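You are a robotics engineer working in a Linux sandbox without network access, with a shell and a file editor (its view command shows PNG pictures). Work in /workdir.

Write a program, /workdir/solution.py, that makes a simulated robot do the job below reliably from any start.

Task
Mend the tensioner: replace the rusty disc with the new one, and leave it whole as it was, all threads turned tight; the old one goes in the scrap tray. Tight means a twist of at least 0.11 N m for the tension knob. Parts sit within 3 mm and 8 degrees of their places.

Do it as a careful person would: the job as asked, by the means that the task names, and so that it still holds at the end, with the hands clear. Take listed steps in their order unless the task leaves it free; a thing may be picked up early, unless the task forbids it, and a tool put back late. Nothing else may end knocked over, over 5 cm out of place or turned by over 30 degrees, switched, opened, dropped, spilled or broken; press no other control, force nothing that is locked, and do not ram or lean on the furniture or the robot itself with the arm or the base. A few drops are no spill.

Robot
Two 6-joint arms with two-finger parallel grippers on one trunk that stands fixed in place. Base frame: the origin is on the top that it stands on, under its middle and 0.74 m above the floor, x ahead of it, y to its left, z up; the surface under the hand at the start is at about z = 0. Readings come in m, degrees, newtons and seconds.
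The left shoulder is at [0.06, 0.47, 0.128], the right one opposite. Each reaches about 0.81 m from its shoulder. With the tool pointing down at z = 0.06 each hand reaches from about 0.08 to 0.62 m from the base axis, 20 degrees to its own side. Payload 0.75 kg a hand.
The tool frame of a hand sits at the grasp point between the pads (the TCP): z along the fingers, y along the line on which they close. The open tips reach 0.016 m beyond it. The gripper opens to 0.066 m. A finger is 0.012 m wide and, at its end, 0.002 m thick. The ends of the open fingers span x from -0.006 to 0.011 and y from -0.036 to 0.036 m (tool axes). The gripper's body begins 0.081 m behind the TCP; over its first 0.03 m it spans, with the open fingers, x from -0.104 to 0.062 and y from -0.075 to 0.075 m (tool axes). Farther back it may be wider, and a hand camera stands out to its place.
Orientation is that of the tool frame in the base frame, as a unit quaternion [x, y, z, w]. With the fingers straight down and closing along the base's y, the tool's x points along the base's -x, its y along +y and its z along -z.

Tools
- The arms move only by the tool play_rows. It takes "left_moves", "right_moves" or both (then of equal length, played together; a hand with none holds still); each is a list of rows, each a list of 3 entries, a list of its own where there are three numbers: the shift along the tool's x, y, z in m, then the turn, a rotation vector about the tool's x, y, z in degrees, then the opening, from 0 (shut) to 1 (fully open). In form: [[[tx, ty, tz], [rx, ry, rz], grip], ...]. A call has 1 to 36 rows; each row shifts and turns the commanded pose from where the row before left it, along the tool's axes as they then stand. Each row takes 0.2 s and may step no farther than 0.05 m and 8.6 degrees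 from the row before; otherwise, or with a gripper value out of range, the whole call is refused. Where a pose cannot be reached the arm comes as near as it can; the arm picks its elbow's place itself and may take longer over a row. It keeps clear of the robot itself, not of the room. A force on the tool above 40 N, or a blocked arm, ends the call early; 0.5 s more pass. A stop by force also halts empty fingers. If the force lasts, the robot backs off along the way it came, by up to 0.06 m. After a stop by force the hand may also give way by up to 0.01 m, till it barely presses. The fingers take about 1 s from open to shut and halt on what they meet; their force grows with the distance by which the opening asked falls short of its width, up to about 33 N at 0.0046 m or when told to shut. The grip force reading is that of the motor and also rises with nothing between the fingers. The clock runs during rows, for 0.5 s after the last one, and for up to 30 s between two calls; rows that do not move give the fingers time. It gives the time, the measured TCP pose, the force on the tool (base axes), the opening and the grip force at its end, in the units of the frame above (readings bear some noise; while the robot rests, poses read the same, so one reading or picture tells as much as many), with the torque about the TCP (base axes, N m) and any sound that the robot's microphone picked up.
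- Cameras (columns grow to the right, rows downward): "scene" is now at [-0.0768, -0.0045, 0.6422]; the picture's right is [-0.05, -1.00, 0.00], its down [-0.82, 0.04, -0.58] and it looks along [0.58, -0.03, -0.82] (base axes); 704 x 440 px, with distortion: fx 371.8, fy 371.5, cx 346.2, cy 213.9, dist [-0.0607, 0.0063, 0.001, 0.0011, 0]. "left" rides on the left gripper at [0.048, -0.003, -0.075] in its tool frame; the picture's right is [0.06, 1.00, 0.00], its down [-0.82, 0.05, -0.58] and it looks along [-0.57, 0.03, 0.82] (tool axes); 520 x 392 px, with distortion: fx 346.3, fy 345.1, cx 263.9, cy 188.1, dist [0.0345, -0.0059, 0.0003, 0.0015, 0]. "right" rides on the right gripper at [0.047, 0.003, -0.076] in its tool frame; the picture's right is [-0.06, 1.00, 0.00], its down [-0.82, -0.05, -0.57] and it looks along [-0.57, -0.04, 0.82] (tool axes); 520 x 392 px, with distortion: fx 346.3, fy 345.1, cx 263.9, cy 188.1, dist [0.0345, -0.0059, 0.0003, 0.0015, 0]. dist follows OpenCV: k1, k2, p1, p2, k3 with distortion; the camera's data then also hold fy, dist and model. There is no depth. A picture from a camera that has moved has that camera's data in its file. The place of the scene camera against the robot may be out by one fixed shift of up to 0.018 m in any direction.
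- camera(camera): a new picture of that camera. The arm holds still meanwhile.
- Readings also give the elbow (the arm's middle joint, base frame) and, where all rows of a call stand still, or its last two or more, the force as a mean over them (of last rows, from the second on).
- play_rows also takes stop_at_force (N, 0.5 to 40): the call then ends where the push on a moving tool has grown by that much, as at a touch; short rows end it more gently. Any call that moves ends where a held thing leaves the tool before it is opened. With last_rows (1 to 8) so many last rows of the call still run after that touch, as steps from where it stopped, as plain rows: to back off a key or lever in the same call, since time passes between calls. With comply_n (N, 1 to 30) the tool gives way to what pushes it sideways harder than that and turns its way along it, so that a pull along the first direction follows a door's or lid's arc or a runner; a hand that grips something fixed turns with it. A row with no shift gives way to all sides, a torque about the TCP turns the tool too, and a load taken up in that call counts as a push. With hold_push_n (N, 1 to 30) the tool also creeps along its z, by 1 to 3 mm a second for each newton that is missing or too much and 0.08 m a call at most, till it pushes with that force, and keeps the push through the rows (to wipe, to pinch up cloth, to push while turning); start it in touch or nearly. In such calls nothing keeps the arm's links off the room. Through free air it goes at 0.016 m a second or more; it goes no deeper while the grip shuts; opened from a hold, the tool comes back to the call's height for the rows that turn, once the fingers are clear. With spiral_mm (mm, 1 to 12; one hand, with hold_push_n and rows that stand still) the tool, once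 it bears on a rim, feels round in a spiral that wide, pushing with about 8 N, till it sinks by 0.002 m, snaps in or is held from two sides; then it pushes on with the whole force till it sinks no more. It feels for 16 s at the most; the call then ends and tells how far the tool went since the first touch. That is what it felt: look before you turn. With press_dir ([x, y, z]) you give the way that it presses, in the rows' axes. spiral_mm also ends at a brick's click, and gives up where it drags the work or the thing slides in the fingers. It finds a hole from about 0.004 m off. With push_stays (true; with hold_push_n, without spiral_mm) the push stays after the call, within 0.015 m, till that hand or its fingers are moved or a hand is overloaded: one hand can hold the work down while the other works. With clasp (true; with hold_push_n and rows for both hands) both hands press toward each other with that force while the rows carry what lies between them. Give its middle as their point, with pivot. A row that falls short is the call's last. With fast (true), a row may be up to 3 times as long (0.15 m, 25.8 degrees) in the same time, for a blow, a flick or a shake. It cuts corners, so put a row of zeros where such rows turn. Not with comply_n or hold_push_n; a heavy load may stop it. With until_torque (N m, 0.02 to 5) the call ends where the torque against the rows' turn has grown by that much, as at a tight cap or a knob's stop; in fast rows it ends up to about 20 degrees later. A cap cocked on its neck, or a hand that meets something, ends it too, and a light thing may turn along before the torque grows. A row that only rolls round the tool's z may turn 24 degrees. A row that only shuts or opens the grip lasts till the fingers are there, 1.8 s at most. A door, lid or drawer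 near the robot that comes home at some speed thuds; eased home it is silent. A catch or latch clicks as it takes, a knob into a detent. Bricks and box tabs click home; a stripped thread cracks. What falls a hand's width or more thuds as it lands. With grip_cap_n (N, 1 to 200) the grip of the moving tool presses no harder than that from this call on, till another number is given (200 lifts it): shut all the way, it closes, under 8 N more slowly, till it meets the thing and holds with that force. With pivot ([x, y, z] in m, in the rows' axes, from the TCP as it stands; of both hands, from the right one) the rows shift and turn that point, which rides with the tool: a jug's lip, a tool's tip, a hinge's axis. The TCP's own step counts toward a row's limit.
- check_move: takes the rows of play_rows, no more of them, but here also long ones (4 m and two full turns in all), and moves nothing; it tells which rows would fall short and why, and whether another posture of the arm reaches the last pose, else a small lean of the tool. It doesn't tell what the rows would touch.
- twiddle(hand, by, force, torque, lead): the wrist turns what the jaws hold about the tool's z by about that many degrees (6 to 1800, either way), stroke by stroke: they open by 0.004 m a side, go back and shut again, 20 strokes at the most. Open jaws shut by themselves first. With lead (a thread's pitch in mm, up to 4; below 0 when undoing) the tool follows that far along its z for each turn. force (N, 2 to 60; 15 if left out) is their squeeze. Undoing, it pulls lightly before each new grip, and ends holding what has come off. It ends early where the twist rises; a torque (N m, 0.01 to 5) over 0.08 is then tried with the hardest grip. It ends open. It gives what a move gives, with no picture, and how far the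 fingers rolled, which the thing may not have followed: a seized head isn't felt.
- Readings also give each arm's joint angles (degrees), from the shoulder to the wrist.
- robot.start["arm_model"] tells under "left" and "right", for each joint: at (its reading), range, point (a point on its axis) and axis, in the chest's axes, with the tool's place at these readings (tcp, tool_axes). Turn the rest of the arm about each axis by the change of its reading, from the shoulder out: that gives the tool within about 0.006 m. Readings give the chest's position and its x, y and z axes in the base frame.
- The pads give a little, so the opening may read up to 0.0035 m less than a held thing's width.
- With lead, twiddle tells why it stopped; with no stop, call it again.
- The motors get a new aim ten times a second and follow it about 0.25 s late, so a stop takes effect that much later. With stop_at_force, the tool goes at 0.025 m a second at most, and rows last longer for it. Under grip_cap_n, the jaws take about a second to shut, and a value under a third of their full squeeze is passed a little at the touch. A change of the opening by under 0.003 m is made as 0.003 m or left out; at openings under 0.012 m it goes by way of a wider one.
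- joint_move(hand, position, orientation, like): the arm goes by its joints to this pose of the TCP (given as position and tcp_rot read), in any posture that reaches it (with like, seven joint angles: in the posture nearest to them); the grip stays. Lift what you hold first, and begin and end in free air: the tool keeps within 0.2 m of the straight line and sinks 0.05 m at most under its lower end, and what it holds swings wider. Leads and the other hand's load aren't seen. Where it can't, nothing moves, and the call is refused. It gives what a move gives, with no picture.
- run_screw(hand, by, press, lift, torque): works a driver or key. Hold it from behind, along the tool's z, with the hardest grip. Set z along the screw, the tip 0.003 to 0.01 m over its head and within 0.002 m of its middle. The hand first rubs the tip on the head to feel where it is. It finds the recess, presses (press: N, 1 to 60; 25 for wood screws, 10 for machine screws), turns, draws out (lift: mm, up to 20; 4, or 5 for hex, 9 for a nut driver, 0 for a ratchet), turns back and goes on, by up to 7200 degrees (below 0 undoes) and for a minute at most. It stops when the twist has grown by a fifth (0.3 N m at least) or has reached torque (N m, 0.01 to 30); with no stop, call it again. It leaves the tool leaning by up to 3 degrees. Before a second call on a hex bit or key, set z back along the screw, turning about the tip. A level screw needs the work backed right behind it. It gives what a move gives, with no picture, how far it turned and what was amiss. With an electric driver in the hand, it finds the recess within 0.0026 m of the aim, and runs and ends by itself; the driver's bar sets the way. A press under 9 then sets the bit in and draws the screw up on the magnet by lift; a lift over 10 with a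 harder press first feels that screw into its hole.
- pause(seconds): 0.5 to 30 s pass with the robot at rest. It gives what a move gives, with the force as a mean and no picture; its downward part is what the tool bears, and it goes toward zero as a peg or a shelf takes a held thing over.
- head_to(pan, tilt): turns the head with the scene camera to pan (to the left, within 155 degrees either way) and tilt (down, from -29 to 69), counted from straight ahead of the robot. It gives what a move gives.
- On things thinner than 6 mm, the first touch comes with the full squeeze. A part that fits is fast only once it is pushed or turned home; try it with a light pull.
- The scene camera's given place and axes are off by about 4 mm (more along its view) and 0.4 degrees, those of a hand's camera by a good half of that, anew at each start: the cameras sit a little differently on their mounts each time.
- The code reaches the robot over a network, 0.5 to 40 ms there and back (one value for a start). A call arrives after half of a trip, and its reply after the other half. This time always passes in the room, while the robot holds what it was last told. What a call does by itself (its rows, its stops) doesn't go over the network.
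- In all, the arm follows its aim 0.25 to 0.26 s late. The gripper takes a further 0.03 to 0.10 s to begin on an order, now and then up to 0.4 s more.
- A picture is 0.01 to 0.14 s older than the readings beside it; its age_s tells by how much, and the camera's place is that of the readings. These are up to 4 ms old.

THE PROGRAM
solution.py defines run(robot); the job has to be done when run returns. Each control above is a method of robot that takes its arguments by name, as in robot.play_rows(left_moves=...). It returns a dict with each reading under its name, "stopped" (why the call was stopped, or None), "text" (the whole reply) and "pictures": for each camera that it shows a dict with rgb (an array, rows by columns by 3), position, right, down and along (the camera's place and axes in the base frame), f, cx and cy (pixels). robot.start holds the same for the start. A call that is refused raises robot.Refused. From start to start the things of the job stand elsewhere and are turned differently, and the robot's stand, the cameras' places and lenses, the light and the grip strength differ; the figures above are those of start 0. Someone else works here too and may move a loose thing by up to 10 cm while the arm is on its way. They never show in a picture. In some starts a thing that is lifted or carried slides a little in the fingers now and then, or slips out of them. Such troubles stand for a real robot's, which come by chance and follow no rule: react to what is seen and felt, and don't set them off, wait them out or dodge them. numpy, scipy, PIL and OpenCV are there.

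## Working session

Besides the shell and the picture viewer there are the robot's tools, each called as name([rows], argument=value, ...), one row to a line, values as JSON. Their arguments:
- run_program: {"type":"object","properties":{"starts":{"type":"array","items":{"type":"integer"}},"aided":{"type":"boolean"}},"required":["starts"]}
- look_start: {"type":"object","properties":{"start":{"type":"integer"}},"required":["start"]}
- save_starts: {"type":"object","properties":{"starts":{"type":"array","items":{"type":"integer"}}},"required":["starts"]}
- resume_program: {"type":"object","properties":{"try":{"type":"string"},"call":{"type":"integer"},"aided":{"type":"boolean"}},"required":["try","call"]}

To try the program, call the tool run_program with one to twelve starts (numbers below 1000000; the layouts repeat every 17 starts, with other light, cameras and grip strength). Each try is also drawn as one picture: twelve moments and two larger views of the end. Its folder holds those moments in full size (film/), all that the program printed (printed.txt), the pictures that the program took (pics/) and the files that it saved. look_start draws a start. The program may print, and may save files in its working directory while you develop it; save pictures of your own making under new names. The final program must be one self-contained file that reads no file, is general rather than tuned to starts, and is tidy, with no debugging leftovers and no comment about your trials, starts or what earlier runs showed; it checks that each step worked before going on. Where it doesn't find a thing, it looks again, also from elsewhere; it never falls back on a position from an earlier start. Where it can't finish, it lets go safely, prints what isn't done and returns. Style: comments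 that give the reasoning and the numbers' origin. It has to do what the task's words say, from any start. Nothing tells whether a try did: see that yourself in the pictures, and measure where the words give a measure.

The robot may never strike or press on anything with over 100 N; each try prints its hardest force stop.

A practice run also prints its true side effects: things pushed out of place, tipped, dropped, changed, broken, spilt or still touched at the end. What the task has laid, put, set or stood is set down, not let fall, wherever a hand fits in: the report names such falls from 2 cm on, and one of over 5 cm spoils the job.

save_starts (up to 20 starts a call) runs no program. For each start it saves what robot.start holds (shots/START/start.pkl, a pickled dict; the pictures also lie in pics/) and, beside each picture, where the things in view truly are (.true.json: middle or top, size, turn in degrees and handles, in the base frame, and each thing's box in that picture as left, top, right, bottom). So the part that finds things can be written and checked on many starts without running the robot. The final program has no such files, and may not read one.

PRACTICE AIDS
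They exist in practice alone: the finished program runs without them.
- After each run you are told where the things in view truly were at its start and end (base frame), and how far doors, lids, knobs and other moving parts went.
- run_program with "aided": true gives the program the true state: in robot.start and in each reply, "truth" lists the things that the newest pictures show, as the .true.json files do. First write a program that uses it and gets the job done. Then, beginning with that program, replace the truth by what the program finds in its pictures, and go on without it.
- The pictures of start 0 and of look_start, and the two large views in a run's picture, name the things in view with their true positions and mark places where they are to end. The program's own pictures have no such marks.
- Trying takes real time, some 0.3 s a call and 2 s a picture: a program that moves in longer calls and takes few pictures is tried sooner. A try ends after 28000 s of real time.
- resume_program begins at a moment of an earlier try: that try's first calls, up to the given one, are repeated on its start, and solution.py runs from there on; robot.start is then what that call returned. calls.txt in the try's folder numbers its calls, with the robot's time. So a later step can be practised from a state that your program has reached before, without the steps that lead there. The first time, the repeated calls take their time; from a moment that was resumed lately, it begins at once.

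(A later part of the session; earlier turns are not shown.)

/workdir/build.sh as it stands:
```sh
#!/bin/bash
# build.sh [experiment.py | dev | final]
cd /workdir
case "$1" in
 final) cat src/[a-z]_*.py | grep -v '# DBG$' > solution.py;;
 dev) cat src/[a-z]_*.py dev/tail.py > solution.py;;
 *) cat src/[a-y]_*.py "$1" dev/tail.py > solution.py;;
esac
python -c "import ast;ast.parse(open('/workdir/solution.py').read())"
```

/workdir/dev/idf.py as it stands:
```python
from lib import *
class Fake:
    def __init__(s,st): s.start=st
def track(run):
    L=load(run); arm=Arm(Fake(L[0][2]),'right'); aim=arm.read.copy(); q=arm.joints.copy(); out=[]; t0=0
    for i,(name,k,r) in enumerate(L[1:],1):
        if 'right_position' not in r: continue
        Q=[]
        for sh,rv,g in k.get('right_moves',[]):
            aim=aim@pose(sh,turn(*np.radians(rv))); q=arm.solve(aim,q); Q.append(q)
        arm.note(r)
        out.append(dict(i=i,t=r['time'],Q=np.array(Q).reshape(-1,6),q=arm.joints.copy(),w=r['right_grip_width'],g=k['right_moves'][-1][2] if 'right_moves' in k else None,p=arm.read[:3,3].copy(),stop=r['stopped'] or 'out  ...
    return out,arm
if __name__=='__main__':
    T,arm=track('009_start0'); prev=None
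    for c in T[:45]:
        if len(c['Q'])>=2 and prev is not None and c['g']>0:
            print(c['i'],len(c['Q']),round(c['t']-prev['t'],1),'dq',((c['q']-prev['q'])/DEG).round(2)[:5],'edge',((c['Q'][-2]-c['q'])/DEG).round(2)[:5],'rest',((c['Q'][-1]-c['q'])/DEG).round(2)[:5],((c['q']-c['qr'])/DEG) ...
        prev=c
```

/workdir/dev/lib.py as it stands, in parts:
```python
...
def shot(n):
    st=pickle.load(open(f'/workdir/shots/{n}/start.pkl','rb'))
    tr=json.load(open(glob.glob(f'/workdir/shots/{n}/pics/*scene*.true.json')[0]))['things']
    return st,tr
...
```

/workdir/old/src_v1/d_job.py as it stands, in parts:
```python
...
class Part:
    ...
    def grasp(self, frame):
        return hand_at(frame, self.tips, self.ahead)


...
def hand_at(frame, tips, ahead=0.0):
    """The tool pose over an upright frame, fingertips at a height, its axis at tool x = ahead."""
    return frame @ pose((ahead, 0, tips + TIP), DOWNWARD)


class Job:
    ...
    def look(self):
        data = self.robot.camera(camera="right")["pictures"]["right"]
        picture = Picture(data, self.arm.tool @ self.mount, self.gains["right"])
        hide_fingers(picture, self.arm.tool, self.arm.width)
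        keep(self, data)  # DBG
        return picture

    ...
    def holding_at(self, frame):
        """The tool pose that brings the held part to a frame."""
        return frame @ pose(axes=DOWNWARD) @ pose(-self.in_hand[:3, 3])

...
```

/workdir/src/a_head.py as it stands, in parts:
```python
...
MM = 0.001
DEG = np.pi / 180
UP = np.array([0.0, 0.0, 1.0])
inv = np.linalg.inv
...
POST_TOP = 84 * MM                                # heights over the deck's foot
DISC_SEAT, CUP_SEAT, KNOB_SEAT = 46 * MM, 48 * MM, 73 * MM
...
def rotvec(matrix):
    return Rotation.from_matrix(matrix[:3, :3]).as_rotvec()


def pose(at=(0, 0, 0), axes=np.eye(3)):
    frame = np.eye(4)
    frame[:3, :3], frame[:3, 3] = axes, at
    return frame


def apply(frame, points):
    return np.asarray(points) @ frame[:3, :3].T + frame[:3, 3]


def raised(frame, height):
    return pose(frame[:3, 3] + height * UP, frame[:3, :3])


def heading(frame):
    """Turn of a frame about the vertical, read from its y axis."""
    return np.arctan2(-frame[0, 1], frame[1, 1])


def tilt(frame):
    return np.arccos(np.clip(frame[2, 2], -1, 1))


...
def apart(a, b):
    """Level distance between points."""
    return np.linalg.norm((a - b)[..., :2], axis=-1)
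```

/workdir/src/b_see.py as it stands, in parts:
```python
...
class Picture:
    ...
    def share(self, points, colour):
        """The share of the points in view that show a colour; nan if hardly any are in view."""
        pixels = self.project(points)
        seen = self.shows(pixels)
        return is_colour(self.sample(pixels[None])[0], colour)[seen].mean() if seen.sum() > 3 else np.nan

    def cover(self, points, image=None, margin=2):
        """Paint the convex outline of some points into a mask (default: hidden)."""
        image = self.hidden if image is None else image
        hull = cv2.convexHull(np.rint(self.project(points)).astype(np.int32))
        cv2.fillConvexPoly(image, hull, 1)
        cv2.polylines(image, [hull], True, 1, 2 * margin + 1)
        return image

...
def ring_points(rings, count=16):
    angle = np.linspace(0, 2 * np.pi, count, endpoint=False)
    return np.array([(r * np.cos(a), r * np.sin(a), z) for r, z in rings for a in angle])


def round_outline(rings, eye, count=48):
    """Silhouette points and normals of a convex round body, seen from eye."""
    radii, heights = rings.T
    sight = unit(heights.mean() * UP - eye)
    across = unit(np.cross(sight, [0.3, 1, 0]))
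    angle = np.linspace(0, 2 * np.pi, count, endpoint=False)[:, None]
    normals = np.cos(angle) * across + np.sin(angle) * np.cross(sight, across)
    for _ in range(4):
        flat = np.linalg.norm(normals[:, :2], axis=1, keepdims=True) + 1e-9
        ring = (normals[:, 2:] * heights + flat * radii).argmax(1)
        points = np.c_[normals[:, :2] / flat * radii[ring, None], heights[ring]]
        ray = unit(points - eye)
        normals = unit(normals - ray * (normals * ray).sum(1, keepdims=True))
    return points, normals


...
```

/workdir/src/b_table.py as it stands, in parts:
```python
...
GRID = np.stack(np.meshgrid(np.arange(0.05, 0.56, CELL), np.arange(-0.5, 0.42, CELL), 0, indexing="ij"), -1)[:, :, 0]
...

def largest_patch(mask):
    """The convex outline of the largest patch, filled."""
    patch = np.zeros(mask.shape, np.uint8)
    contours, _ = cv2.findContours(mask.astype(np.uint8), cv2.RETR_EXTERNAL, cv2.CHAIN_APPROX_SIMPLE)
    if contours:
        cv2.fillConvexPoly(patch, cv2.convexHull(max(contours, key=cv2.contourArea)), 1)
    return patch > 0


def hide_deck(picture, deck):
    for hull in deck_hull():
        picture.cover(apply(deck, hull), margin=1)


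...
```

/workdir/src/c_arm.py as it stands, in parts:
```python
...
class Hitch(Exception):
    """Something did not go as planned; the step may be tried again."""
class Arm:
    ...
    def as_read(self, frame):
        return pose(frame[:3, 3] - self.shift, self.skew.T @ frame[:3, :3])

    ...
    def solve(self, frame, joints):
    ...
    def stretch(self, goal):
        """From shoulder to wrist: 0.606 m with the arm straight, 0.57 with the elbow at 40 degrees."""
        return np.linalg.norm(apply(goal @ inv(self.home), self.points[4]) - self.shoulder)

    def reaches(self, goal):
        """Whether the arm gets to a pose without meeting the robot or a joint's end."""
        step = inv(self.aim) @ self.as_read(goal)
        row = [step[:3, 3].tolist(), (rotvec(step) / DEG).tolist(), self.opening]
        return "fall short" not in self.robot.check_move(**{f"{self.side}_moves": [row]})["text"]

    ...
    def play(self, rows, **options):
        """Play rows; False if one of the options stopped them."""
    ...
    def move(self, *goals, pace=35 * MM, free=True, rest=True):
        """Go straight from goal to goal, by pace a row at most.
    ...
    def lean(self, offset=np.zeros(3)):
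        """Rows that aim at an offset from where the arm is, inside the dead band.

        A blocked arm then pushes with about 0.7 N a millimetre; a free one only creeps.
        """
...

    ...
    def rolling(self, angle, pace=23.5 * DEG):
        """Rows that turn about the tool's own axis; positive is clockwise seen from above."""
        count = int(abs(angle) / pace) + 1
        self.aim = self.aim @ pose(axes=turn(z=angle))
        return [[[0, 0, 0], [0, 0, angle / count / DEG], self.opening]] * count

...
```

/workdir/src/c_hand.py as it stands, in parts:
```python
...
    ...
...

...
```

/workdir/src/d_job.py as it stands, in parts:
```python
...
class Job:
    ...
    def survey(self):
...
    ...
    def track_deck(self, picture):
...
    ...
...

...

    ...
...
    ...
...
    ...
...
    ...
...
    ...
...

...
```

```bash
                return
            self.move(goal, pace=15 * MM)
        if np.linalg.norm(self.miss(goal)) > 4 * MM:
            raise Hitch(f"the {self.side} hand does not come to its place")

    def press(self, goal):
        """Go slowly down to a pose; True if the hand then bears on something."""
        self.move(goal, pace=4 * MM, free=False, rest=False)
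        return self.force[2] > BEARS

    def lean(self, offset=np.zeros(3)):
        """Rows that aim at an offset from where the arm is, inside the dead band.

        A blocked arm then pushes with about 0.7 N a millimetre; a free one only creeps.
        """
        return self.rows_to(self.command(self.solve(pose(offset) @ self.read, self.joints)))

    def still(self, count=1):
        return [[[0, 0, 0], [0, 0, 0], self.opening]] * count

    def rolling(self, angle, pace=23.5 * DEG):
        """Rows that turn about the tool's own axis; positive is clockwise seen from above."""
        count = int(abs(angle) / pace) + 1
        self.aim = self.aim @ pose(axes=turn(z=angle))
        return [[[0, 0, 0], [0, 0, angle / count / DEG], self.opening]] * count

    def opening_to(self, width):
        """A row that lasts until the fingers are there."""
        self.opening = min(width / FULL_OPENING, 1.0)
        return self.still()


E
cat > src/c_hand.py <<'E'
# ---------------------------------------------------------------------------
# A hand with its camera, and the parts that it handles.
# ---------------------------------------------------------------------------
GRIP = 22                # N: firm, as the parts are hard
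GAP = 9 * MM             # by so much the open jaws are wider than a part


def given_frame(data):
    axes = np.transpose([data["right"], data["down"], data["along"]])
    return pose(data["position"], Rotation.from_matrix(axes).as_matrix())


def hand_at(frame, tips, ahead=0.0):
    """The tool pose over an upright frame, fingertips at a height, its axis at tool x = ahead."""
    return frame @ pose((ahead, 0, tips + TIP), DOWNWARD)


class Part:
    """A loose part: how it looks, where it sits on the post and how it is held."""

    def __init__(self, name, rings, colour, seat, tips, ahead=PAD):
        self.name, self.rings, self.colour, self.seat = name, rings, colour, seat
        self.tips = tips              # height of the fingertips over its underside
        self.ahead = ahead            # its axis along the tool's x
        self.radius, self.height = rings.max(0)
        self.on_post = True
        self.place = None             # its pose, or where it was last known, while it is off the post
        self.lost = False

    @property
    def shape(self):
        return round_shape(self.rings, self.colour, "mat" if self.colour == "not mat" else "not " + self.colour)

    def grasp(self, frame):
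        return hand_at(frame, self.tips, self.ahead)

    def fills(self, width):
        """Whether jaws this wide hold it; the pads give by up to 3.5 mm."""
        return -3.6 * MM < width - 2 * self.radius < 1.5 * MM


class Hand(Arm):
    def __init__(self, robot, side):
        self.held = self.in_hand = None
        super().__init__(robot, side)
        data = robot.start["pictures"][side]
        self.gains = white_balance(data["rgb"])
        # The camera sits some millimetres off its given place; the fingers in its picture tell where.
        given = inv(self.read) @ given_frame(data)
        slack = np.r_[[5 * MM] * 3, [0.2 * DEG] * 3]
        tool, _, _ = fit(Picture(data, given, self.gains), finger_shape(self.width), pose(), slack, 20)
        self.mount = inv(tool) @ given

    def look(self):
        data = self.robot.camera(camera=self.side)["pictures"][self.side]
        picture = Picture(data, self.tool @ self.mount, self.gains)
        hide_fingers(picture, self.tool, self.width)
        keep(self, data)  # DBG
        return picture

    def play(self, rows, **options):
        done, part = super().play(rows, **options), self.held
        if part and ("left the tool" in self.reply["text"] or not part.fills(self.width)):
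            part.place, part.lost, self.held = pose(self.load[:3, 3]), True, None
            raise Hitch(f"the {part.name} slipped")
        return done

    @property
    def load(self):
        """The held part's pose."""
        return self.tool @ self.in_hand

    def holding_at(self, frame):
        """The tool pose that brings the held part to a frame."""
        return frame @ pose(axes=DOWNWARD) @ pose(-self.in_hand[:3, 3])

    def grip(self, part, frame, force=GRIP):
        """Shut the jaws on a part that stands at a frame; False if it is not between them."""
        self.play(self.opening_to(0) * 2, grip_cap_n=force)
        dbg("  grip", part.name, self.reply["time"], self.miss(part.grasp(frame)) / MM, "w", self.width, "F", self.force)  # DBG
        if part.fills(self.width):
            ahead, _, depth = apply(inv(self.tool), frame[:3, 3])
            self.held, self.in_hand = part, pose((ahead, 0, depth), DOWNWARD)     # the jaws centre it
        return self.held is part

    def let_go(self):
        width = 2 * self.held.radius + GAP if self.held else max(self.width + 3 * MM, 34 * MM)
        self.held = None
        self.play(self.lean() + self.opening_to(width))

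    def check_load(self, picture):
        """See where the held part sits between the jaws: it may have slid."""
        slack = np.r_[2 * MM, 0.3 * MM, 0.5 * MM, 0, 0, 0]
        frame, good, share = fit(picture, self.held.shape, self.load, slack, 10)
        dbg("  in hand", self.in_hand[:3, 3] / MM, (inv(self.tool) @ frame)[:3, 3] / MM, good, round(share, 2))  # DBG
        if good >= 12 and share > 0.33:
            self.in_hand = inv(self.tool) @ frame

    def touch_down(self, goal):
        """Lower the hand until it bears, and ease off. Returns how far above the goal that was."""
        for beyond in (1.5 * MM, 4 * MM, 7 * MM):
            if self.press(raised(goal, -beyond)):
                break
        self.play(self.lean())
        dbg("  touch", self.miss(goal) / MM, "F", self.force)  # DBG
        return -self.miss(goal)[2]


E
cat > src/d_job.py <<'E'
# ---------------------------------------------------------------------------
# The job
# ---------------------------------------------------------------------------
ROLL_END = 168 * DEG     # the wrist rolls 175 degrees either way
STROKE = 2 * ROLL_END / (2 * np.pi) * PITCH
TRIES = 6
# Viewpoints for calibrating each hand: fingertips in the deck's frame.
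VIEWS = {"right": np.array([(-30, 0, 180), (-15, 20, 145), (-20, -30, 140)]) * MM,
         "left": np.array([(-40, 95, 135), (-30, 110, 130)]) * MM}


class Job:
    def __init__(self, robot):
        self.robot = robot
        self.right, self.left = self.hands = Hand(robot, "right"), Hand(robot, "left")
        self.scene_gains = white_balance(robot.start["pictures"]["scene"]["rgb"])
        self.scene_shift = np.zeros(3)
        self.calibrated = set()
        self.deck = self.post = self.mat = self.room = self.tray = None
        # The knob is held on the wrist's axis, so that a roll turns it on the spot.
        # The discs are held by their rim, clear of the lower disc's.
        self.knob = Part("knob", KNOB, None, KNOB_SEAT, 3.5 * MM, ahead=0)
        self.cup = Part("spring cup", CUP, "not mat", CUP_SEAT, 4 * MM)
        self.old = Part("rusty disc", DISC, "rust", DISC_SEAT, -1 * MM)
        self.new = Part("new disc", DISC, "not mat", DISC_SEAT, -2 * MM)
        self.new.on_post = False
        self.parts = self.knob, self.cup, self.old, self.new
        self.knob_height = KNOB_SEAT

    # -- knowing where things are --------------------------------------------
    def scene(self):
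        data = self.robot.camera(camera="scene")["pictures"]["scene"]
        return Picture(data, pose(self.scene_shift) @ given_frame(data), self.scene_gains)

    def on_post(self, height):
        """The deck's frame, moved to the post that is worked on and up it."""
        return self.deck @ pose((0, POST_Y[self.post], height))

    def overview(self):
        """Clear the view, and find the deck with the head's camera."""
        for hand in self.hands:
            self.withdraw(hand)
        for head in (None, (0, 56), (-20, 50), (20, 50)):
            if head:
                self.robot.head_to(pan=head[0], tilt=head[1])
            picture = self.scene()
            deck = search_deck(picture, self.post)
            if deck is not None:
                self.deck = grounded(deck)
                return picture
        raise Hitch("the tensioner is not in sight")

    def view_deck(self, hand, place):
        """Look at the deck from a place over it: the picture and the deck's pose in it, or None."""
        self.travel(hand, hand_at(pose(apply(self.deck, place), turn(z=heading(self.deck))), 0))
        picture = hand.look()
        return picture, search_deck(picture, self.post)

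    def calibrate(self, hand):
        """Find how a hand is turned and shifted against its readings, from views of the deck.

        Returns how far the hand sees the deck from where it is believed to be,
        and how rusty the posts' discs look.
        """
        skews, rust = [], []
        for place in VIEWS[hand.side]:
            picture, seen = self.view_deck(hand, place)
            if seen is None:
                continue
            rust.append(rust_shares(picture, seen))
            skews.append(self.deck[:3, :3] @ seen[:3, :3].T @ hand.skew)
            in_view = apply(inv(hand.tool), seen[:3, 3])
            # The task puts the skew at 2 to 6 degrees: more means that the deck has been turned.
            if np.linalg.norm(rotvec(skews[-1])) > 9 * DEG:
                raise Hitch("the tensioner is not where it was")
            hand.skew = Rotation.from_matrix(skews).mean().as_matrix()
            offset = apply(hand.tool, in_view) - self.deck[:3, 3]
            hand.shift[2] -= offset[2]
            dbg("  skew", hand.side, rotvec(skews[-1]) / DEG, hand.shift / MM, offset / MM, rust[-1])  # DBG
        if not skews or np.linalg.norm(offset[:2]) > 30 * MM:
            raise Hitch("the tensioner is not where it was")
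        self.calibrated.add(hand.side)
        return offset * [1, 1, 0], np.mean(rust, 0)

    def survey(self):
        """Find the deck, its rusty disc, the tray and the free parts of the mat."""
        picture = self.overview()
        offset, rust = self.calibrate(self.right)
        # From here on, places are those that the right hand sees.
        self.deck, picture.frame = pose(offset) @ self.deck, pose(offset) @ picture.frame
        self.scene_shift = self.scene_shift + offset
        if self.post is None:
            if rust.max() < 0.3:
                raise Hitch("no rusty disc is seen")
            self.post = int(rust.argmax())
            self.knob.colour = KNOB_COLOURS[self.post]
        green, _ = from_above(picture, "mat", MAT_TOP)
        self.mat, self.room = largest_patch(green), depth_inside(green)
        self.tray = self.tray_spot(picture)
        if self.new.place is None:
            spots = self.candidates(picture, self.new, STAND_TOP)
            if not spots:
                raise Hitch("the new disc is not seen")
            self.new.place = spots[0]
        dbg("  survey", self.deck[:3, 3], rotvec(self.deck) / DEG, "tray", self.tray, "new", self.new.place[:3, 3])  # DBG

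    def track_deck(self, picture):
        """Correct the deck's pose from a close picture: it slides easily."""
        knobs = knob_seats(self.post, self.knob_height if self.knob.on_post else None)
        # A deck that lies with an end on something may also sink.
        slack = np.r_[[3 * MM] * 3, (1 if tilt(self.deck) > 0 else 0) * DEG, 0, 2 * DEG]
        deck, good, share = fit(picture, deck_shape(knobs), self.deck, slack, 12)
        colours = [picture.share(apply(deck, ring_points([(11 * MM, 12 * MM)]) + seat), colour)
                   for colour, seat in knobs]
        dbg("  deck", (deck @ inv(self.deck) @ self.on_post(POST_TOP) - self.on_post(POST_TOP))[:3, 3] / MM, rotvec(inv(self.deck) @ deck) / DEG, good, round(share, 2), np.round(colours, 1))  # DBG
        if good < 20 or share < 0.22 or any(colour < 0.4 for colour in colours):
            raise Hitch("the tensioner is not where it was")
        self.deck = deck

    def loose(self, but=None):
        return [part for part in self.parts
                if part is not but and not (part.on_post or part.lost) and part.place is not None]

    def candidates(self, picture, part, level):
        """Poses on a level where a picture may show a part, best first."""
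        hide_deck(picture, self.deck)
        area = self.mat.copy()
        for other in self.loose(part):
            area &= apart(GRID, other.place[:3, 3]) > other.radius
        colour = "not mat red" if part.colour == "not mat" else part.colour
        spots = round_spots(picture, colour, part.radius, level + part.rings[:, 1].mean(), area)
        return [pose((x, y, level)) for x, y, _ in spots]

    def sight(self, hand, part, frame, reach):
        """A part's pose from a hand picture, near a guess; None if it is not there."""
        picture = hand.look()
        best = (None, 0, 0)
        for level in (STAND_TOP, MAT_TOP) if part is self.new else (MAT_TOP,):
            # The guess slides along the line of sight to this level.
            ray = frame[:3, 3] - picture.eye
            guess = pose(ray * (level - frame[2, 3]) / ray[2]) @ frame
            found = fit(picture, part.shape, guess, np.r_[6 * MM, 6 * MM, 0.5 * MM, 0, 0, 0], reach)
            dbg("  seen", part.name, level, (found[0] - frame)[:3, 3] / MM, found[1], round(found[2], 2))  # DBG
            best = max(best, found, key=lambda item: item[1])
        return best[0] if best[1] >= 14 and best[2] > 0.4 else None

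    def search(self, part):
        """Find a part that is not where it should be."""
        last = part.place[:3, 3]
        picture = self.overview_only()
        spots = self.candidates(picture, part, MAT_TOP)
        for spot in sorted(spots, key=lambda spot: apart(spot[:3, 3], last)):
            hand = min(self.hands, key=lambda hand: apart(hand.shoulder, spot[:3, 3]) - 0.15 * (hand is self.right))
            frame = self.approach(hand, part, spot)
            self.ready(hand)
            hand.opening_to(FULL_OPENING)
            self.travel(hand, raised(part.grasp(frame), 90 * MM))
            found = self.sight(hand, part, frame, 24)
            if found is not None:
                part.place, part.on_post, part.lost = found, False, False
                return
        if apart(last, self.on_post(0)[:3, 3]) < 50 * MM:
            part.on_post, part.lost = True, False          # the next grip will tell
            if part is self.knob:
                self.knob_height = KNOB_FREE
            return
        raise Hitch(f"the {part.name} is not in sight")

    def overview_only(self):
        for hand in self.hands:
            self.withdraw(hand)
        return self.scene()

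    def tray_spot(self, picture):
        """The place in the tray that is farthest from its walls and from the deck, or None."""
        red, _ = from_above(picture, "red", (TRAY_FLOOR + TRAY_RIM) / 2)
        room = np.minimum(depth_inside(largest_patch(red)), deck_distance(self.deck, GRID + TRAY_RIM * UP) - 8 * MM)
        if room.max() < 20 * MM:
            return None
        return GRID[room > room.max() - 2 * MM].mean(0) + TRAY_FLOOR * UP

    # -- moving about --------------------------------------------------------
    def clearance(self, tool, width, part=None):
        """The hand's least distance from the deck, from other parts and from what stands behind the mat."""
        points = apply(tool, hand_points(width))
        gaps = [deck_distance(self.deck, points).min()]
        if self.mat is not None:
            gaps.append(GRID[self.mat][:, 0].max() + 10 * MM - points[:, 0].max())
        for other in self.loose(part):
            beside = apart(points, other.place[:3, 3]) - other.radius
            gaps.append(np.maximum(beside, points[:, 2] - other.place[2, 3] - other.height).min())
        return min(gaps)

    def approach(self, hand, part, place):
        """A part's frame at a place, turned so that the hand has room to grip it there."""
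        yaws = heading(self.deck) + np.array([0, 30, -30, 60, -60, 88, -88]) * DEG
        frames = [pose(place[:3, 3], turn(z=yaw)) for yaw in yaws]
        return max(frames, key=lambda frame: min(self.room_to_grip(part, frame), 12 * MM))

    def room_to_grip(self, part, frame):
        return self.clearance(part.grasp(frame), 2 * part.radius + GAP + 3 * MM, part)

    def safe_height(self):
        """Of the TCP, with the fingertips and what they hold well over the knobs."""
        top = 0.15 if self.deck is None else apply(self.deck, np.concatenate(deck_hull()))[:, 2].max()
        return top + TIP + 16 * MM

    def travel(self, hand, goal):
        """Go to a pose: low, but over pegs, tray and parts, where the way is free; else over the knobs."""
        part = hand.held
        for height in (TIP + 55 * MM, self.safe_height()):
            up, over = (raised(end, max(height - end[2, 3], 0)) for end in (hand.tool, goal))
            way = [between(up, over, share) for share in np.linspace(0, 1, 12)]
            if min(self.clearance(tool, hand.width, part) for tool in way) > 15 * MM:
                break
        corners = [corner for corner, end in ((up, hand.tool), (over, goal)) if (corner - end)[2, 3] > 3 * MM]
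        hand.move(*corners, goal, pace=(25 if part else 40) * MM)

    def rise(self, hand):
        """Draw the hand back along its axis, which is the post's where it works there."""
        missing = self.safe_height() - hand.tool[2, 3]
        if missing > 3 * MM:
            hand.move(hand.tool @ pose(-missing * UP), pace=15 * MM, free=False)

    def withdraw(self, hand):
        """Go up and aside, out of the head camera's view and of the other arm's way."""
        aside = pose((0.25, 0.4 * np.sign(hand.shoulder[1]), 0.28), DOWNWARD)
        if apart(hand.tool[:3, 3], aside[:3, 3]) > 30 * MM:
            self.rise(hand)
            hand.move(aside, pace=48 * MM)

    def ready(self, hand):
        """Make way for a hand, and calibrate it before its first use."""
        self.withdraw(self.left if hand is self.right else self.right)
        if hand.side not in self.calibrated:
            hand.shift -= self.calibrate(hand)[0]

    # -- picking up ----------------------------------------------------------
    def over_post(self, part):
        """Bring the open right hand over the post, and see where that is now."""
        hand = self.right
        hand.opening_to(2 * part.radius + GAP)
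        self.travel(hand, hand_at(self.on_post(POST_TOP), 24 * MM, part.ahead))
        picture = hand.look()
        self.track_deck(picture)
        return picture

    def take_off(self, part):
        """Lift a part off the post."""
        hand = self.right
        picture = self.over_post(part)
        if part is self.knob:
            self.unscrew()
        else:
            seat = self.on_post(part.seat)
            hand.settle(part.grasp(seat))
            hand.look()  # DBG
            # Without its rust in sight, the jaws might take the lower disc for the old one.
            there = part is not self.old or rust_shares(picture, self.deck)[self.post] > 0.3
            if not (there and hand.grip(part, seat)):
                part.place, part.lost = seat, True
                raise Hitch(f"the {part.name} is not on the post")
        sunk = POST_TOP - apply(inv(self.deck), hand.load[:3, 3])[2]
        hand.move(hand.tool @ pose(-(sunk + 16 * MM) * UP), pace=8 * MM, free=False)
        part.on_post = False

    def fetch(self, hand, part):
        """Pick a part up from the table."""
        frame = self.approach(hand, part, part.place)
        dbg("  fetch", part.name, hand.side, frame[:3, 3], heading(frame) / DEG, self.room_to_grip(part, frame))  # DBG
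        hand.opening_to(2 * part.radius + GAP + 3 * MM)
        self.travel(hand, raised(part.grasp(frame), 60 * MM))
        for height, reach in ((25 * MM, 20), (6 * MM, 12), (None, 8)):
            frame = self.sight(hand, part, frame, reach)
            if frame is None:
                part.lost = True
                raise Hitch(f"the {part.name} is not where it was")
            part.place = frame
            if height:
                hand.move(raised(part.grasp(frame), height), pace=15 * MM)
        if frame[2, 3] + part.tips < MAT_TOP + 1 * MM:
            # A disc that lies flat is only caught with the fingertips right on the mat.
            hand.settle(raised(part.grasp(frame), 5 * MM), 1.5 * MM)
            hand.touch_down(hand_at(frame, 0, part.ahead))
        else:
            hand.settle(part.grasp(frame))
        hand.look()  # DBG
        if not hand.grip(part, frame):
            part.lost = True
            raise Hitch(f"the {part.name} was missed")
        hand.move(raised(hand.tool, 22 * MM), pace=8 * MM, free=False)
        hand.check_load(hand.look())

    def pick(self, hand, part):
        self.ready(hand)
        if part.on_post:
            self.take_off(part)
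        else:
            self.fetch(hand, part)

    # -- putting down --------------------------------------------------------
    def free_spot(self, part, hands):
        """The nearest free place on the mat where all these hands can grip a part."""
        room = np.minimum(self.room, deck_distance(self.deck, GRID + MAT_TOP * UP))
        for other in self.loose(part):
            room = np.minimum(room, apart(GRID, other.place[:3, 3]) - 25 * MM)
        free = (room > 33 * MM) & self.mat
        for hand in hands:
            free &= apart(GRID, hand.shoulder) < 0.52
        spots = GRID[::4, ::4][free[::4, ::4]] + MAT_TOP * UP
        refused = []
        for spot in spots[apart(spots, hands[0].load[:3, 3]).argsort()]:
            frame = self.approach(hands[0], part, pose(spot))
            if self.room_to_grip(part, frame) < 10 * MM or any(apart(spot, other) < 20 * MM for other in refused):
                continue
            if all(hand.reaches(raised(part.grasp(frame), 30 * MM)) for hand in hands):
                return frame
            refused.append(spot)
        raise Hitch(f"there is no room for the {part.name}")

    def set_down(self, hand, place):
        """Lower the held part onto a place and let go; False if it meets something else first."""
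        part = hand.held
        hand.move(hand.holding_at(raised(place, 8 * MM)), pace=12 * MM)
        if hand.touch_down(hand.holding_at(place)) > 8 * MM:
            return False
        part.place = pose([*hand.load[:2, 3], place[2, 3]])
        hand.let_go()
        hand.move(raised(hand.tool, 40 * MM), pace=15 * MM)
        return True

    def park(self, hand, *others):
        """Stand the held part on the mat, where this hand or others will take it up again."""
        part = hand.held
        place = self.free_spot(part, (hand, *others))
        dbg("  park", part.name, place[:3, 3], heading(place) / DEG)  # DBG
        self.travel(hand, hand.holding_at(raised(place, 30 * MM)))
        hand.check_load(hand.look())
        if not self.set_down(hand, place):
            self.room = np.minimum(self.room, apart(GRID, place[:3, 3]))
            raise Hitch(f"something lies where the {part.name} was to stand")
        found = self.sight(hand, part, part.place, 12)
        if found is None:
            part.lost = True
            raise Hitch(f"the {part.name} does not stand where it was put")
        part.place = found

    def scrap(self, hand):
        """Lay the held disc into the tray."""
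        part = hand.held
        for _ in range(3):
            if self.tray is None:
                break
            place = self.approach(hand, part, pose(self.tray))
            self.travel(hand, hand.holding_at(raised(place, 55 * MM)))
            self.tray = self.tray_spot(hand.look())
            dbg("  tray", place[:3, 3], self.tray, heading(place) / DEG, self.room_to_grip(part, place))  # DBG
            # The fingers hide a part of the tray, so this only confirms the place.
            if self.tray is not None and apart(self.tray, place[:3, 3]) < 18 * MM:
                if not self.set_down(hand, place):
                    break
                picture = hand.look()
                rim = apply(part.place, ring_points([(12 * MM, 3 * MM)]))
                around = apply(part.place, ring_points([(21 * MM, 0)]))
                dbg("  in tray", picture.share(rim, "rust"), picture.share(around, "red"))  # DBG
                if picture.share(rim, "rust") > 0.3 and picture.share(around, "red") > 0.5:
                    return
                part.lost = True
                break
        raise Hitch(f"the {part.name} is not in the tray")

    # -- the post ------------------------------------------------------------
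    def sunk(self):
        """How far the held part's underside is below the top of the post."""
        return POST_TOP - apply(inv(self.deck), self.right.load[:3, 3])[2]

    def thread_on(self):
        """Get the post into the held part's hole."""
        hand, part = self.right, self.right.held
        self.travel(hand, hand.holding_at(self.on_post(POST_TOP + 18 * MM)))
        picture = hand.look()
        self.track_deck(picture)
        hand.check_load(picture)
        hand.settle(hand.holding_at(self.on_post(POST_TOP + 4 * MM)), 0.8 * MM)
        hand.look()  # DBG
        hand.press(hand.holding_at(self.on_post(POST_TOP - 7 * MM)))
        dbg("  probe", part.name, self.sunk() / MM)  # DBG
        hand.look()  # DBG
        if self.sunk() < 2.5 * MM:
            hand.play(hand.still(4), hold_push_n=5, spiral_mm=4)
            dbg("  spiral", self.sunk() / MM, hand.miss(hand.holding_at(self.on_post(POST_TOP))) / MM, hand.force, hand.reply["time"], hand.reply["text"][-330:].replace("\n", " | "))  # DBG
            hand.look()  # DBG
        if self.sunk() < 2.5 * MM:
            raise Hitch(f"the {part.name} does not find the post")
        part.on_post = True
        # The post now says best where the part is in the hand.
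        hand.in_hand[:2, 3] = apply(inv(hand.tool), self.on_post(POST_TOP - self.sunk())[:3, 3])[:2]

    def put_on(self, hand):
        """Slide the held part down the post to its seat."""
        part = hand.held
        self.thread_on()
        depth = POST_TOP - part.seat
        for _ in range(6):
            if self.sunk() > depth - 2 * MM:
                break
            if hand.press(hand.holding_at(self.on_post(POST_TOP - min(self.sunk() + 12 * MM, depth)))):
                hand.play(hand.lean())                     # it binds: ease off and go on
        dbg("  seated", part.name, self.sunk() / MM, depth / MM)  # DBG
        hand.look()  # DBG
        hand.let_go()
        hand.move(hand_at(self.on_post(POST_TOP), 24 * MM), pace=15 * MM)
        hand.look()  # DBG

    # -- the knob ------------------------------------------------------------
    def is_fast(self):
        """A light pull tells whether the held knob is on its thread."""
        hand = self.right
        hand.play(hand.lean(7 * MM * self.deck[:3, 2]) + hand.still(2))
        dbg("  pull", hand.force)  # DBG
        if hand.force[2] > -BEARS:
            hand.move(hand.tool @ pose(-2.5 * MM * UP), free=False, rest=False)
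        fast = hand.force[2] < -BEARS
        if fast:
            hand.play(hand.lean())
        return fast

    def grip_knob(self, roll, force=GRIP):
        """See where the knob is, centre the open jaws on it at a roll of the wrist and shut them."""
        hand = self.right
        facing = hand.solve(hand.as_read(hand_at(self.on_post(KNOB_SEAT), 0)), hand.joints * [1, 1, 1, 1, 1, 0])[5]
        if abs(facing - hand.joints[5]) > 10 * DEG:
            hand.play(hand.rolling(facing - hand.joints[5]))
            self.track_deck(hand.look())
        else:
            hand.move(self.knob.grasp(self.on_post(self.knob_height)), pace=15 * MM)
        knob = self.on_post(self.knob_height)
        if roll is not None:
            hand.play(hand.rolling(roll - hand.joints[5]))
        axes = hand.tool[:3, :3]
        upright = turn(*np.cross(axes[:, 2], -self.deck[:3, 2])) @ axes
        hand.settle(pose(self.knob.grasp(knob)[:3, 3], upright), 1.2 * MM, 3)
        if not hand.grip(self.knob, knob, force):
            self.knob.place, self.knob.lost = knob, True
            raise Hitch("the knob is not on the post")

    def unscrew(self):
        """Turn the knob off its thread, and keep hold of it."""
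        hand = self.right
        for _ in range(14):
            self.grip_knob(ROLL_END)
            hand.play(hand.lean(1.5 * MM * self.deck[:3, 2]) + hand.rolling(-2 * ROLL_END))
            self.knob_height = min(self.knob_height + STROKE, KNOB_FREE)
            dbg("  stroke", hand.reply["time"], self.knob_height / MM, hand.force, hand.width)  # DBG
            if self.knob_height == KNOB_FREE and not self.is_fast():
                facing = rotvec(inv(hand.tool) @ hand_at(self.deck, 0))[2] % (2 * np.pi)
                hand.play(hand.lean() + hand.rolling(facing))
                return
            hand.let_go()
        raise Hitch("the knob does not come off")

    def start_thread(self, hand):
        """Set the held knob on the post and turn it until its thread has caught."""
        self.thread_on()
        self.knob_height = KNOB_FREE
        down = -4 * MM * self.deck[:3, 2]
        for _ in range(2):
            hand.play(hand.lean(down) + hand.rolling(-ROLL_END - hand.joints[5]))
            hand.play(hand.lean(down) + hand.rolling(2 * ROLL_END))
            dbg("  started", self.sunk() / MM, hand.force, hand.torque)  # DBG
            if self.is_fast():
                self.knob_height -= STROKE
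                return hand.let_go()
        raise Hitch("the knob's thread does not catch")

    def tighten(self):
        hand = self.right
        if hand.tool[2, 3] > self.safe_height() - 10 * MM:
            self.over_post(self.knob)
        for _ in range(10):
            self.grip_knob(-ROLL_END, 12)
            pace = (23.5 if self.knob_height > KNOB_SEAT + 2 * STROKE else 8) * DEG
            hand.play(hand.lean(-2 * MM * self.deck[:3, 2]))
            while not hand.play(hand.rolling(ROLL_END - hand.joints[5], pace), until_torque=0.1):
                dbg("  torque stop", hand.joints[5] / DEG, hand.torque)  # DBG
                if self.twist_holds():
                    self.knob_height = KNOB_SEAT
                    return hand.let_go()
                if hand.joints[5] > ROLL_END - 20 * DEG:
                    break
            self.knob_height = max(self.knob_height - STROKE, KNOB_SEAT)
            dbg("  stroke", hand.reply["time"], self.knob_height / MM, hand.force, hand.torque, hand.width)  # DBG
            hand.let_go()
        raise Hitch("the knob does not get tight")

    def twist_holds(self):
        hand = self.right
        top = 0.9 if int(self.robot.start["right_position"][0] * 1e4) % 2 else 0.2
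        hand.play(hand.lean(), grip_cap_n=33)
        for count in range(25):
            hand.play(hand.rolling(2 * DEG) + hand.still(2))
            dbg("    twist", top, hand.joints[5] / DEG, rotvec(inv(hand.read) @ hand.aim)[2] / DEG, hand.torque, hand.force, hand.width)  # DBG
            if abs(hand.torque[2]) > top or "crack" in hand.reply["text"]:
                return True
            if count > 3 and abs(hand.torque[2]) < 0.08:
                return False
        return True

    # -- the steps -----------------------------------------------------------
    def free_new_disc(self):
        """If the deck lies on the new disc or too near it, slide the deck away by its knob."""
        hand = self.right
        for _ in range(3):
            frame = self.approach(hand, self.new, self.new.place)
            dbg("  room at new disc", self.room_to_grip(self.new, frame))  # DBG
            if self.room_to_grip(self.new, frame) > 3 * MM:
                return
            away = -np.sign(apply(inv(self.deck), frame[:3, 3])[1]) * unit(self.deck[:3, 1] * [1, 1, 0])
            self.over_post(self.knob)
            self.grip_knob(None)
            # The soft arm trails by about 12 mm under this drag.
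            hand.move(pose(36 * MM * away) @ hand.tool, pace=4 * MM, free=False, rest=False)
            hand.let_go()
            self.new.place = None
            self.survey()
        raise Hitch("the new disc cannot be got at")

    def bring(self, part, hand, put):
        """Get a part into a hand, by way of the other one if need be, and put it somewhere."""
        if part.lost:
            self.search(part)
        if hand is self.left if part.on_post else apart(part.place[:3, 3], hand.shoulder) > 0.54:
            other = self.left if hand is self.right else self.right
            self.pick(other, part)
            self.park(other, hand)
        self.pick(hand, part)
        put(hand)

    def make_safe(self):
        """Free the hands without dropping or dragging anything."""
        for hand in self.hands:
            if hand.opening == 0 and (hand.held is None or hand.held.on_post):
                hand.let_go()
            self.rise(hand)
            if hand.held:
                self.park(hand)

    def persist(self, step):
        """Try a step until it works, looking at everything anew after each hitch."""
        for attempt in range(TRIES):
            try:
                if attempt:
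                    self.make_safe()
                    self.survey()
                step()
                return True
            except Hitch as hitch:
                print(f"Hitch: {hitch}.")
                dbg("HITCH", hitch)  # DBG
        return False

    def finish(self):
        self.over_post(self.knob)
        self.overview_only()

    def steps(self):
        right, left = self.hands
        return [
            ("find the tensioner and the parts", self.survey),
            ("free the new disc", self.free_new_disc),
            ("take the knob off", lambda: self.bring(self.knob, right, self.park)),
            ("take the cup and spring off", lambda: self.bring(self.cup, right, self.park)),
            ("put the rusty disc in the tray", lambda: self.bring(self.old, left, self.scrap)),
            ("put the new disc on", lambda: self.bring(self.new, right, self.put_on)),
            ("put the cup and spring back", lambda: self.bring(self.cup, right, self.put_on)),
            ("put the knob back", lambda: self.bring(self.knob, right, self.start_thread)),
            ("tighten the knob", self.tighten),
            ("check the tensioner", self.finish),
        ]


E
cat > src/z_run.py <<'E'
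def run(robot):
    job = Job(robot)
    job = start_job(job)  # DBG
    steps = job.steps()
    for number, (_, step) in enumerate(steps):
        if skip(job, number): continue  # DBG
        if not job.persist(step):
            print("Not done: " + "; ".join(name for name, _ in steps[number:]) + ".")
            return
    print("Done.")
E
cat >> src/b_table.py <<'E'
def grounded(deck):
    """A deck's pose with its lowest corner on the mat; level, unless it is clearly tilted."""
    if tilt(deck) < 1.8 * DEG:
        deck = pose(deck[:3, 3], turn(z=heading(deck)))
    return raised(deck, MAT_TOP - apply(deck, deck_hull()[0])[:, 2].min())


E
cat > dev/tail.py <<'E'
import pickle, time as _time, copy, zlib, base64, io, traceback
np.set_printoptions(precision=2, suppress=True, linewidth=200)
LOG=[]
_F=open('dbg.txt','w')
def dbg(*a): print(len(LOG)-1,*[(x.round(4).tolist() if isinstance(x,np.ndarray) and 0<np.abs(x).max()<0.6 and x.size==3 and a[0].strip() in('survey','park','fetch','tray') else round(float(x),4) if isinstance(x,float) else x) for x in a],file=_F,flush=True)
class Rec:
    def __init__(s, robot): s.r=robot; s.start=robot.start; s.Refused=robot.Refused; LOG.append(('start',{},robot.start))
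    def __getattr__(s, name):
        f=getattr(s.r,name)
        def g(**k):
            r=f(**k); LOG.append((name,k,r))
            if r.get('stopped') or 'reach,' in r['text'] or 'heard' in r['text'] or 'fall short' in r['text']: dbg('!!',name,r.get('time'),[l[:150] for l in r['text'].split('\n') if 'reach,' in l or 'heard' in l or 'stopped' in l or 'fall short' in l])
            return r
        return g
_run=run
def run(robot):
    t=_time.time()
    try: _run(Rec(robot))
    except Exception: traceback.print_exc(file=_F); _F.flush(); raise
    finally:
        pickle.dump(LOG,open('log.pkl','wb')); print('calls',len(LOG),'real',round(_time.time()-t))
class _P(pickle.Pickler):
    def persistent_id(s,o):
        if isinstance(o,Rec): return 'robot'
        if isinstance(o,type) and o in (Job,Hand,Part): return o.__name__
        if isinstance(o,dict) and 'text' in o and 'pictures' in o: return 'reply'
def state(job):
    f=io.BytesIO(); _P(f).dump(job); return f.getvalue()
def restore(s,robot):
    u=pickle.Unpickler(io.BytesIO(s)); 
    class U(pickle.Unpickler):
        def persistent_load(s,k): return robot if k=='robot' else robot.start if k=='reply' else globals()[k]
    return U(io.BytesIO(s)).load()
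JOB=[None]
def keep(hand,data):
    job=JOB[0]
    LOG[-1][2]['kept']=dict(side=hand.side,tool=hand.tool,mount=hand.mount,gains=hand.gains,width=hand.width,deck=job.deck,post=job.post,held=hand.held and hand.held.name,in_hand=copy.copy(hand.in_hand),places={p.name:p.place for p in job.parts},knob_height=job.knob_height)
RESUME=None
def start_job(job):
    JOB[0]=restore(zlib.decompress(base64.b64decode(RESUME[1])),job.robot) if RESUME else job; return JOB[0]
def skip(job,number):
    if RESUME and number<RESUME[0]: return True
    dbg('=== step',number,max(h.reply['time'] for h in job.hands)); open(f'state{number}.z','wb').write(zlib.compress(state(job))); return False
E
sed -i "s/pic=Picture(r\['pictures'\]\['right'\]/sd=K.get('side','right'); pic=Picture(r['pictures'][sd]/; s/pic.raw=r\['pictures'\]\['right'\]/pic.raw=r['pictures'][sd]/" dev/lib.py
./build.sh dev && wc -l solution.py && python -m pyflakes solution.py 2>&1 | head
```

```text
1392 solution.py
python3.13: No module named pyflakes
```

```bash
cd /workdir && python - <<'E'
p='/workdir/src/d_job.py'; s=open(p).read()
def rep(a,b):
    global s
    assert s.count(a)==1,(s.count(a),a); s=s.replace(a,b)
rep('''                self.deck = grounded(deck)
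                return picture
''','''                self.deck = grounded(deck)
                self.move_scene(picture, (self.deck - deck)[:3, 3])
                return picture
''')
rep('''    def on_post(self, height):''','''    def move_scene(self, picture, offset):
        """Correct the head camera's place, which is given only to 18 mm."""
        self.scene_shift = self.scene_shift + offset
        picture.frame = pose(offset) @ picture.frame

    def on_post(self, height):''')
rep('''        self.deck, picture.frame = pose(offset) @ self.deck, pose(offset) @ picture.frame
        self.scene_shift = self.scene_shift + offset
''','''        self.deck = pose(offset) @ self.deck
        self.move_scene(picture, offset)
''')
rep('''        sunk = POST_TOP - apply(inv(self.deck), hand.load[:3, 3])[2]
        hand.move(hand.tool @ pose(-(sunk + 16 * MM) * UP), pace=8 * MM, free=False)
        part.on_post = False
''','''        hand.move(hand.tool @ pose(-(self.sunk() + 16 * MM) * UP), pace=8 * MM, free=False)
        part.on_post = False
        self.face_deck()
''')
rep('''                facing = rotvec(inv(hand.tool) @ hand_at(self.deck, 0))[2] % (2 * np.pi)
                hand.play(hand.lean() + hand.rolling(facing))
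                return
''','''                return
''')
rep('''        facing = hand.solve(hand.as_read(hand_at(self.on_post(KNOB_SEAT), 0)), hand.joints * [1, 1, 1, 1, 1, 0])[5]
        if abs(facing - hand.joints[5]) > 10 * DEG:
            hand.play(hand.rolling(facing - hand.joints[5]))
            self.track_deck(hand.look())
''','''        if self.face_deck():
            self.track_deck(hand.look())
''')
rep('''    def grip_knob(self''','''    def face_deck(self):
        """Roll the wrist so that the camera sees the deck from the front; False if it does already."""
        hand = self.right
        facing = hand.solve(hand.as_read(hand_at(self.on_post(KNOB_SEAT), 0)), hand.joints * [1, 1, 1, 1, 1, 0])
        spin = facing[5] - hand.joints[5]
        return abs(spin) > 10 * DEG and hand.play(hand.rolling(spin))

    def grip_knob(self''')
rep('''            if all(hand.reaches(raised(part.grasp(frame), 30 * MM)) for hand in hands):''','''            if hands[0].reaches(part.grasp(frame)):''')
rep('''        free = (room > 33 * MM) & self.mat
''','''        free = (room > 33 * MM) & self.mat & (apart(GRID, np.zeros(3)) > 0.15)      # clear of the mast
''')
a=s.index('    def scrap(self'); b=s.index('    # -- the post ---')
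s=s[:a]+'''    def scrap(self, hand):
        """Lay the held disc into the tray."""
        part = hand.held
        if self.tray is None:
            raise Hitch("the tray is not in sight")
        place = self.approach(part, pose(self.tray))
        self.travel(hand, hand.holding_at(raised(place, 45 * MM)))
        picture = hand.look()
        picture.cover(apply(hand.load, ring_points(part.rings)))
        floor = apply(place, ring_points([(12 * MM, 0), (22 * MM, 0)], 32))
        dbg("  tray", place[:3, 3], heading(place) / DEG, self.room_to_grip(part, place), picture.share(floor, "red"))  # DBG
        if not (picture.share(floor, "red") > 0.8 and self.set_down(hand, place)):
            raise Hitch("the tray is not where it was")
        picture = hand.look()
        face = picture.share(apply(part.place, ring_points([(9 * MM, 1 * MM)])), "rust")
        around = picture.share(apply(part.place, ring_points([(21 * MM, 0)])), "red")
        dbg("  in tray", face, around)  # DBG
        if not (face > 0.3 and around > 0.5):
            part.lost = True
            raise Hitch(f"the {part.name} is not in the tray")

'''+s[b:]
s=s.replace('self.approach(hand, ','self.approach(').replace('self.approach(hands[0], ','self.approach(').replace('def approach(self, hand, part','def approach(self, part')
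s=s.replace('largest_patch(','outline(')
open(p,'w').write(s)
p='/workdir/src/b_table.py'; s=open(p).read()
a=s.index('def largest_patch'); b=s.index('def hide_deck')
s=s[:a]+'''def outline(mask):
    """The convex outline of the big patches, filled."""
    filled = np.zeros(mask.shape, np.uint8)
    patches, _ = cv2.findContours(mask.astype(np.uint8), cv2.RETR_EXTERNAL, cv2.CHAIN_APPROX_SIMPLE)
    if patches:
        biggest = max(map(cv2.contourArea, patches))
        big = [patch for patch in patches if cv2.contourArea(patch) >= 0.2 * biggest]
        cv2.fillConvexPoly(filled, cv2.convexHull(np.concatenate(big)), 1)
    return filled > 0


'''+s[b:]
open(p,'w').write(s)
E
./build.sh dev
cat > /tmp/t1.py <<'E'
import sys; sys.path.insert(0,'/workdir/dev')
from idf import *
dbg=lambda *a:None
import lib; lib.dbg=dbg
class FR:
    def __init__(s,st): s.start=st
    def camera(s,camera): return s.start
    def check_move(s,**k): return {'text':'ok'}
for n in range(17):
    st,tr=shot(n); t=time.time(); job=Job(FR(st)); job.withdraw=lambda h:None
    job.calibrate=lambda h:(np.zeros(3),np.array([0,0,1,0.])); job.survey()
    fr=job.approach(job.new,job.new.place); out=[f"{n} deck {job.deck[:2,3].round(3)} tilt {tilt(job.deck)/DEG:.1f} new room {job.room_to_grip(job.new,fr)/MM:.0f} yaw {heading(fr)/DEG:.0f}"]
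    h=job.right
    for part,hands in ((job.knob,(h,)),(job.cup,(h,)),(job.old,job.hands)):
        h.read=part.grasp(job.on_post(0.1)); h.in_hand=inv(h.read)@job.on_post(0.1); part.on_post=False
        f=job.free_spot(part,hands); part.place=f; out.append(f"{part.name[:3]} {((f-job.on_post(0))[:2,3]/MM).round().astype(int)} {heading(f)/DEG:.0f}")
    f=job.approach(job.old,pose(job.tray)); out.append(f"tray {job.tray[:2].round(3)} {heading(f)/DEG:.0f} room {job.room_to_grip(job.old,f)/MM:.0f}")
    out.append(f"L stretch {max(job.left.stretch(hand_at(pose(apply(job.deck,p)),0)) for p in VIEWS['left']):.3f} R {max(job.right.stretch(hand_at(pose(apply(job.deck,p)),0)) for p in VIEWS['right']):.3f} t {time.time()-t:.1f}")
    print(' | '.join(out))
E
python /tmp/t1.py
```

```text
0 deck [ 0.322 -0.048] tilt 0.0 new room 15 yaw 0 | kno [-80   2] 30 | spr [-80 -62] 30 | rus [-104   58] 88 | tray [0.298 0.201] 0 room 70 | L stretch 0.530 R 0.561 t 0.6
1 deck [ 0.268 -0.095] tilt 0.0 new room 12 yaw 0 | kno [-74  -7] 0 | spr [-74  57] 0 | rus [-98 113] 88 | tray [0.239 0.153] 0 room 68 | L stretch 0.550 R 0.502 t 0.6Traceback (most recent call last):
  File "/tmp/t1.py", line 16, in <module>
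    f=job.free_spot(part,hands); part.place=f; out.append(f"{part.name[:3]} {((f-job.on_post(0))[:2,3]/MM).round().astype(int)} {heading(f)/DEG:.0f}")
  File "/workdir/src/d_job.py", line 325, in free_spot
    raise Hitch(f"there is no room for the {part.name}")
lib.Hitch: there is no room for the rusty disc
```

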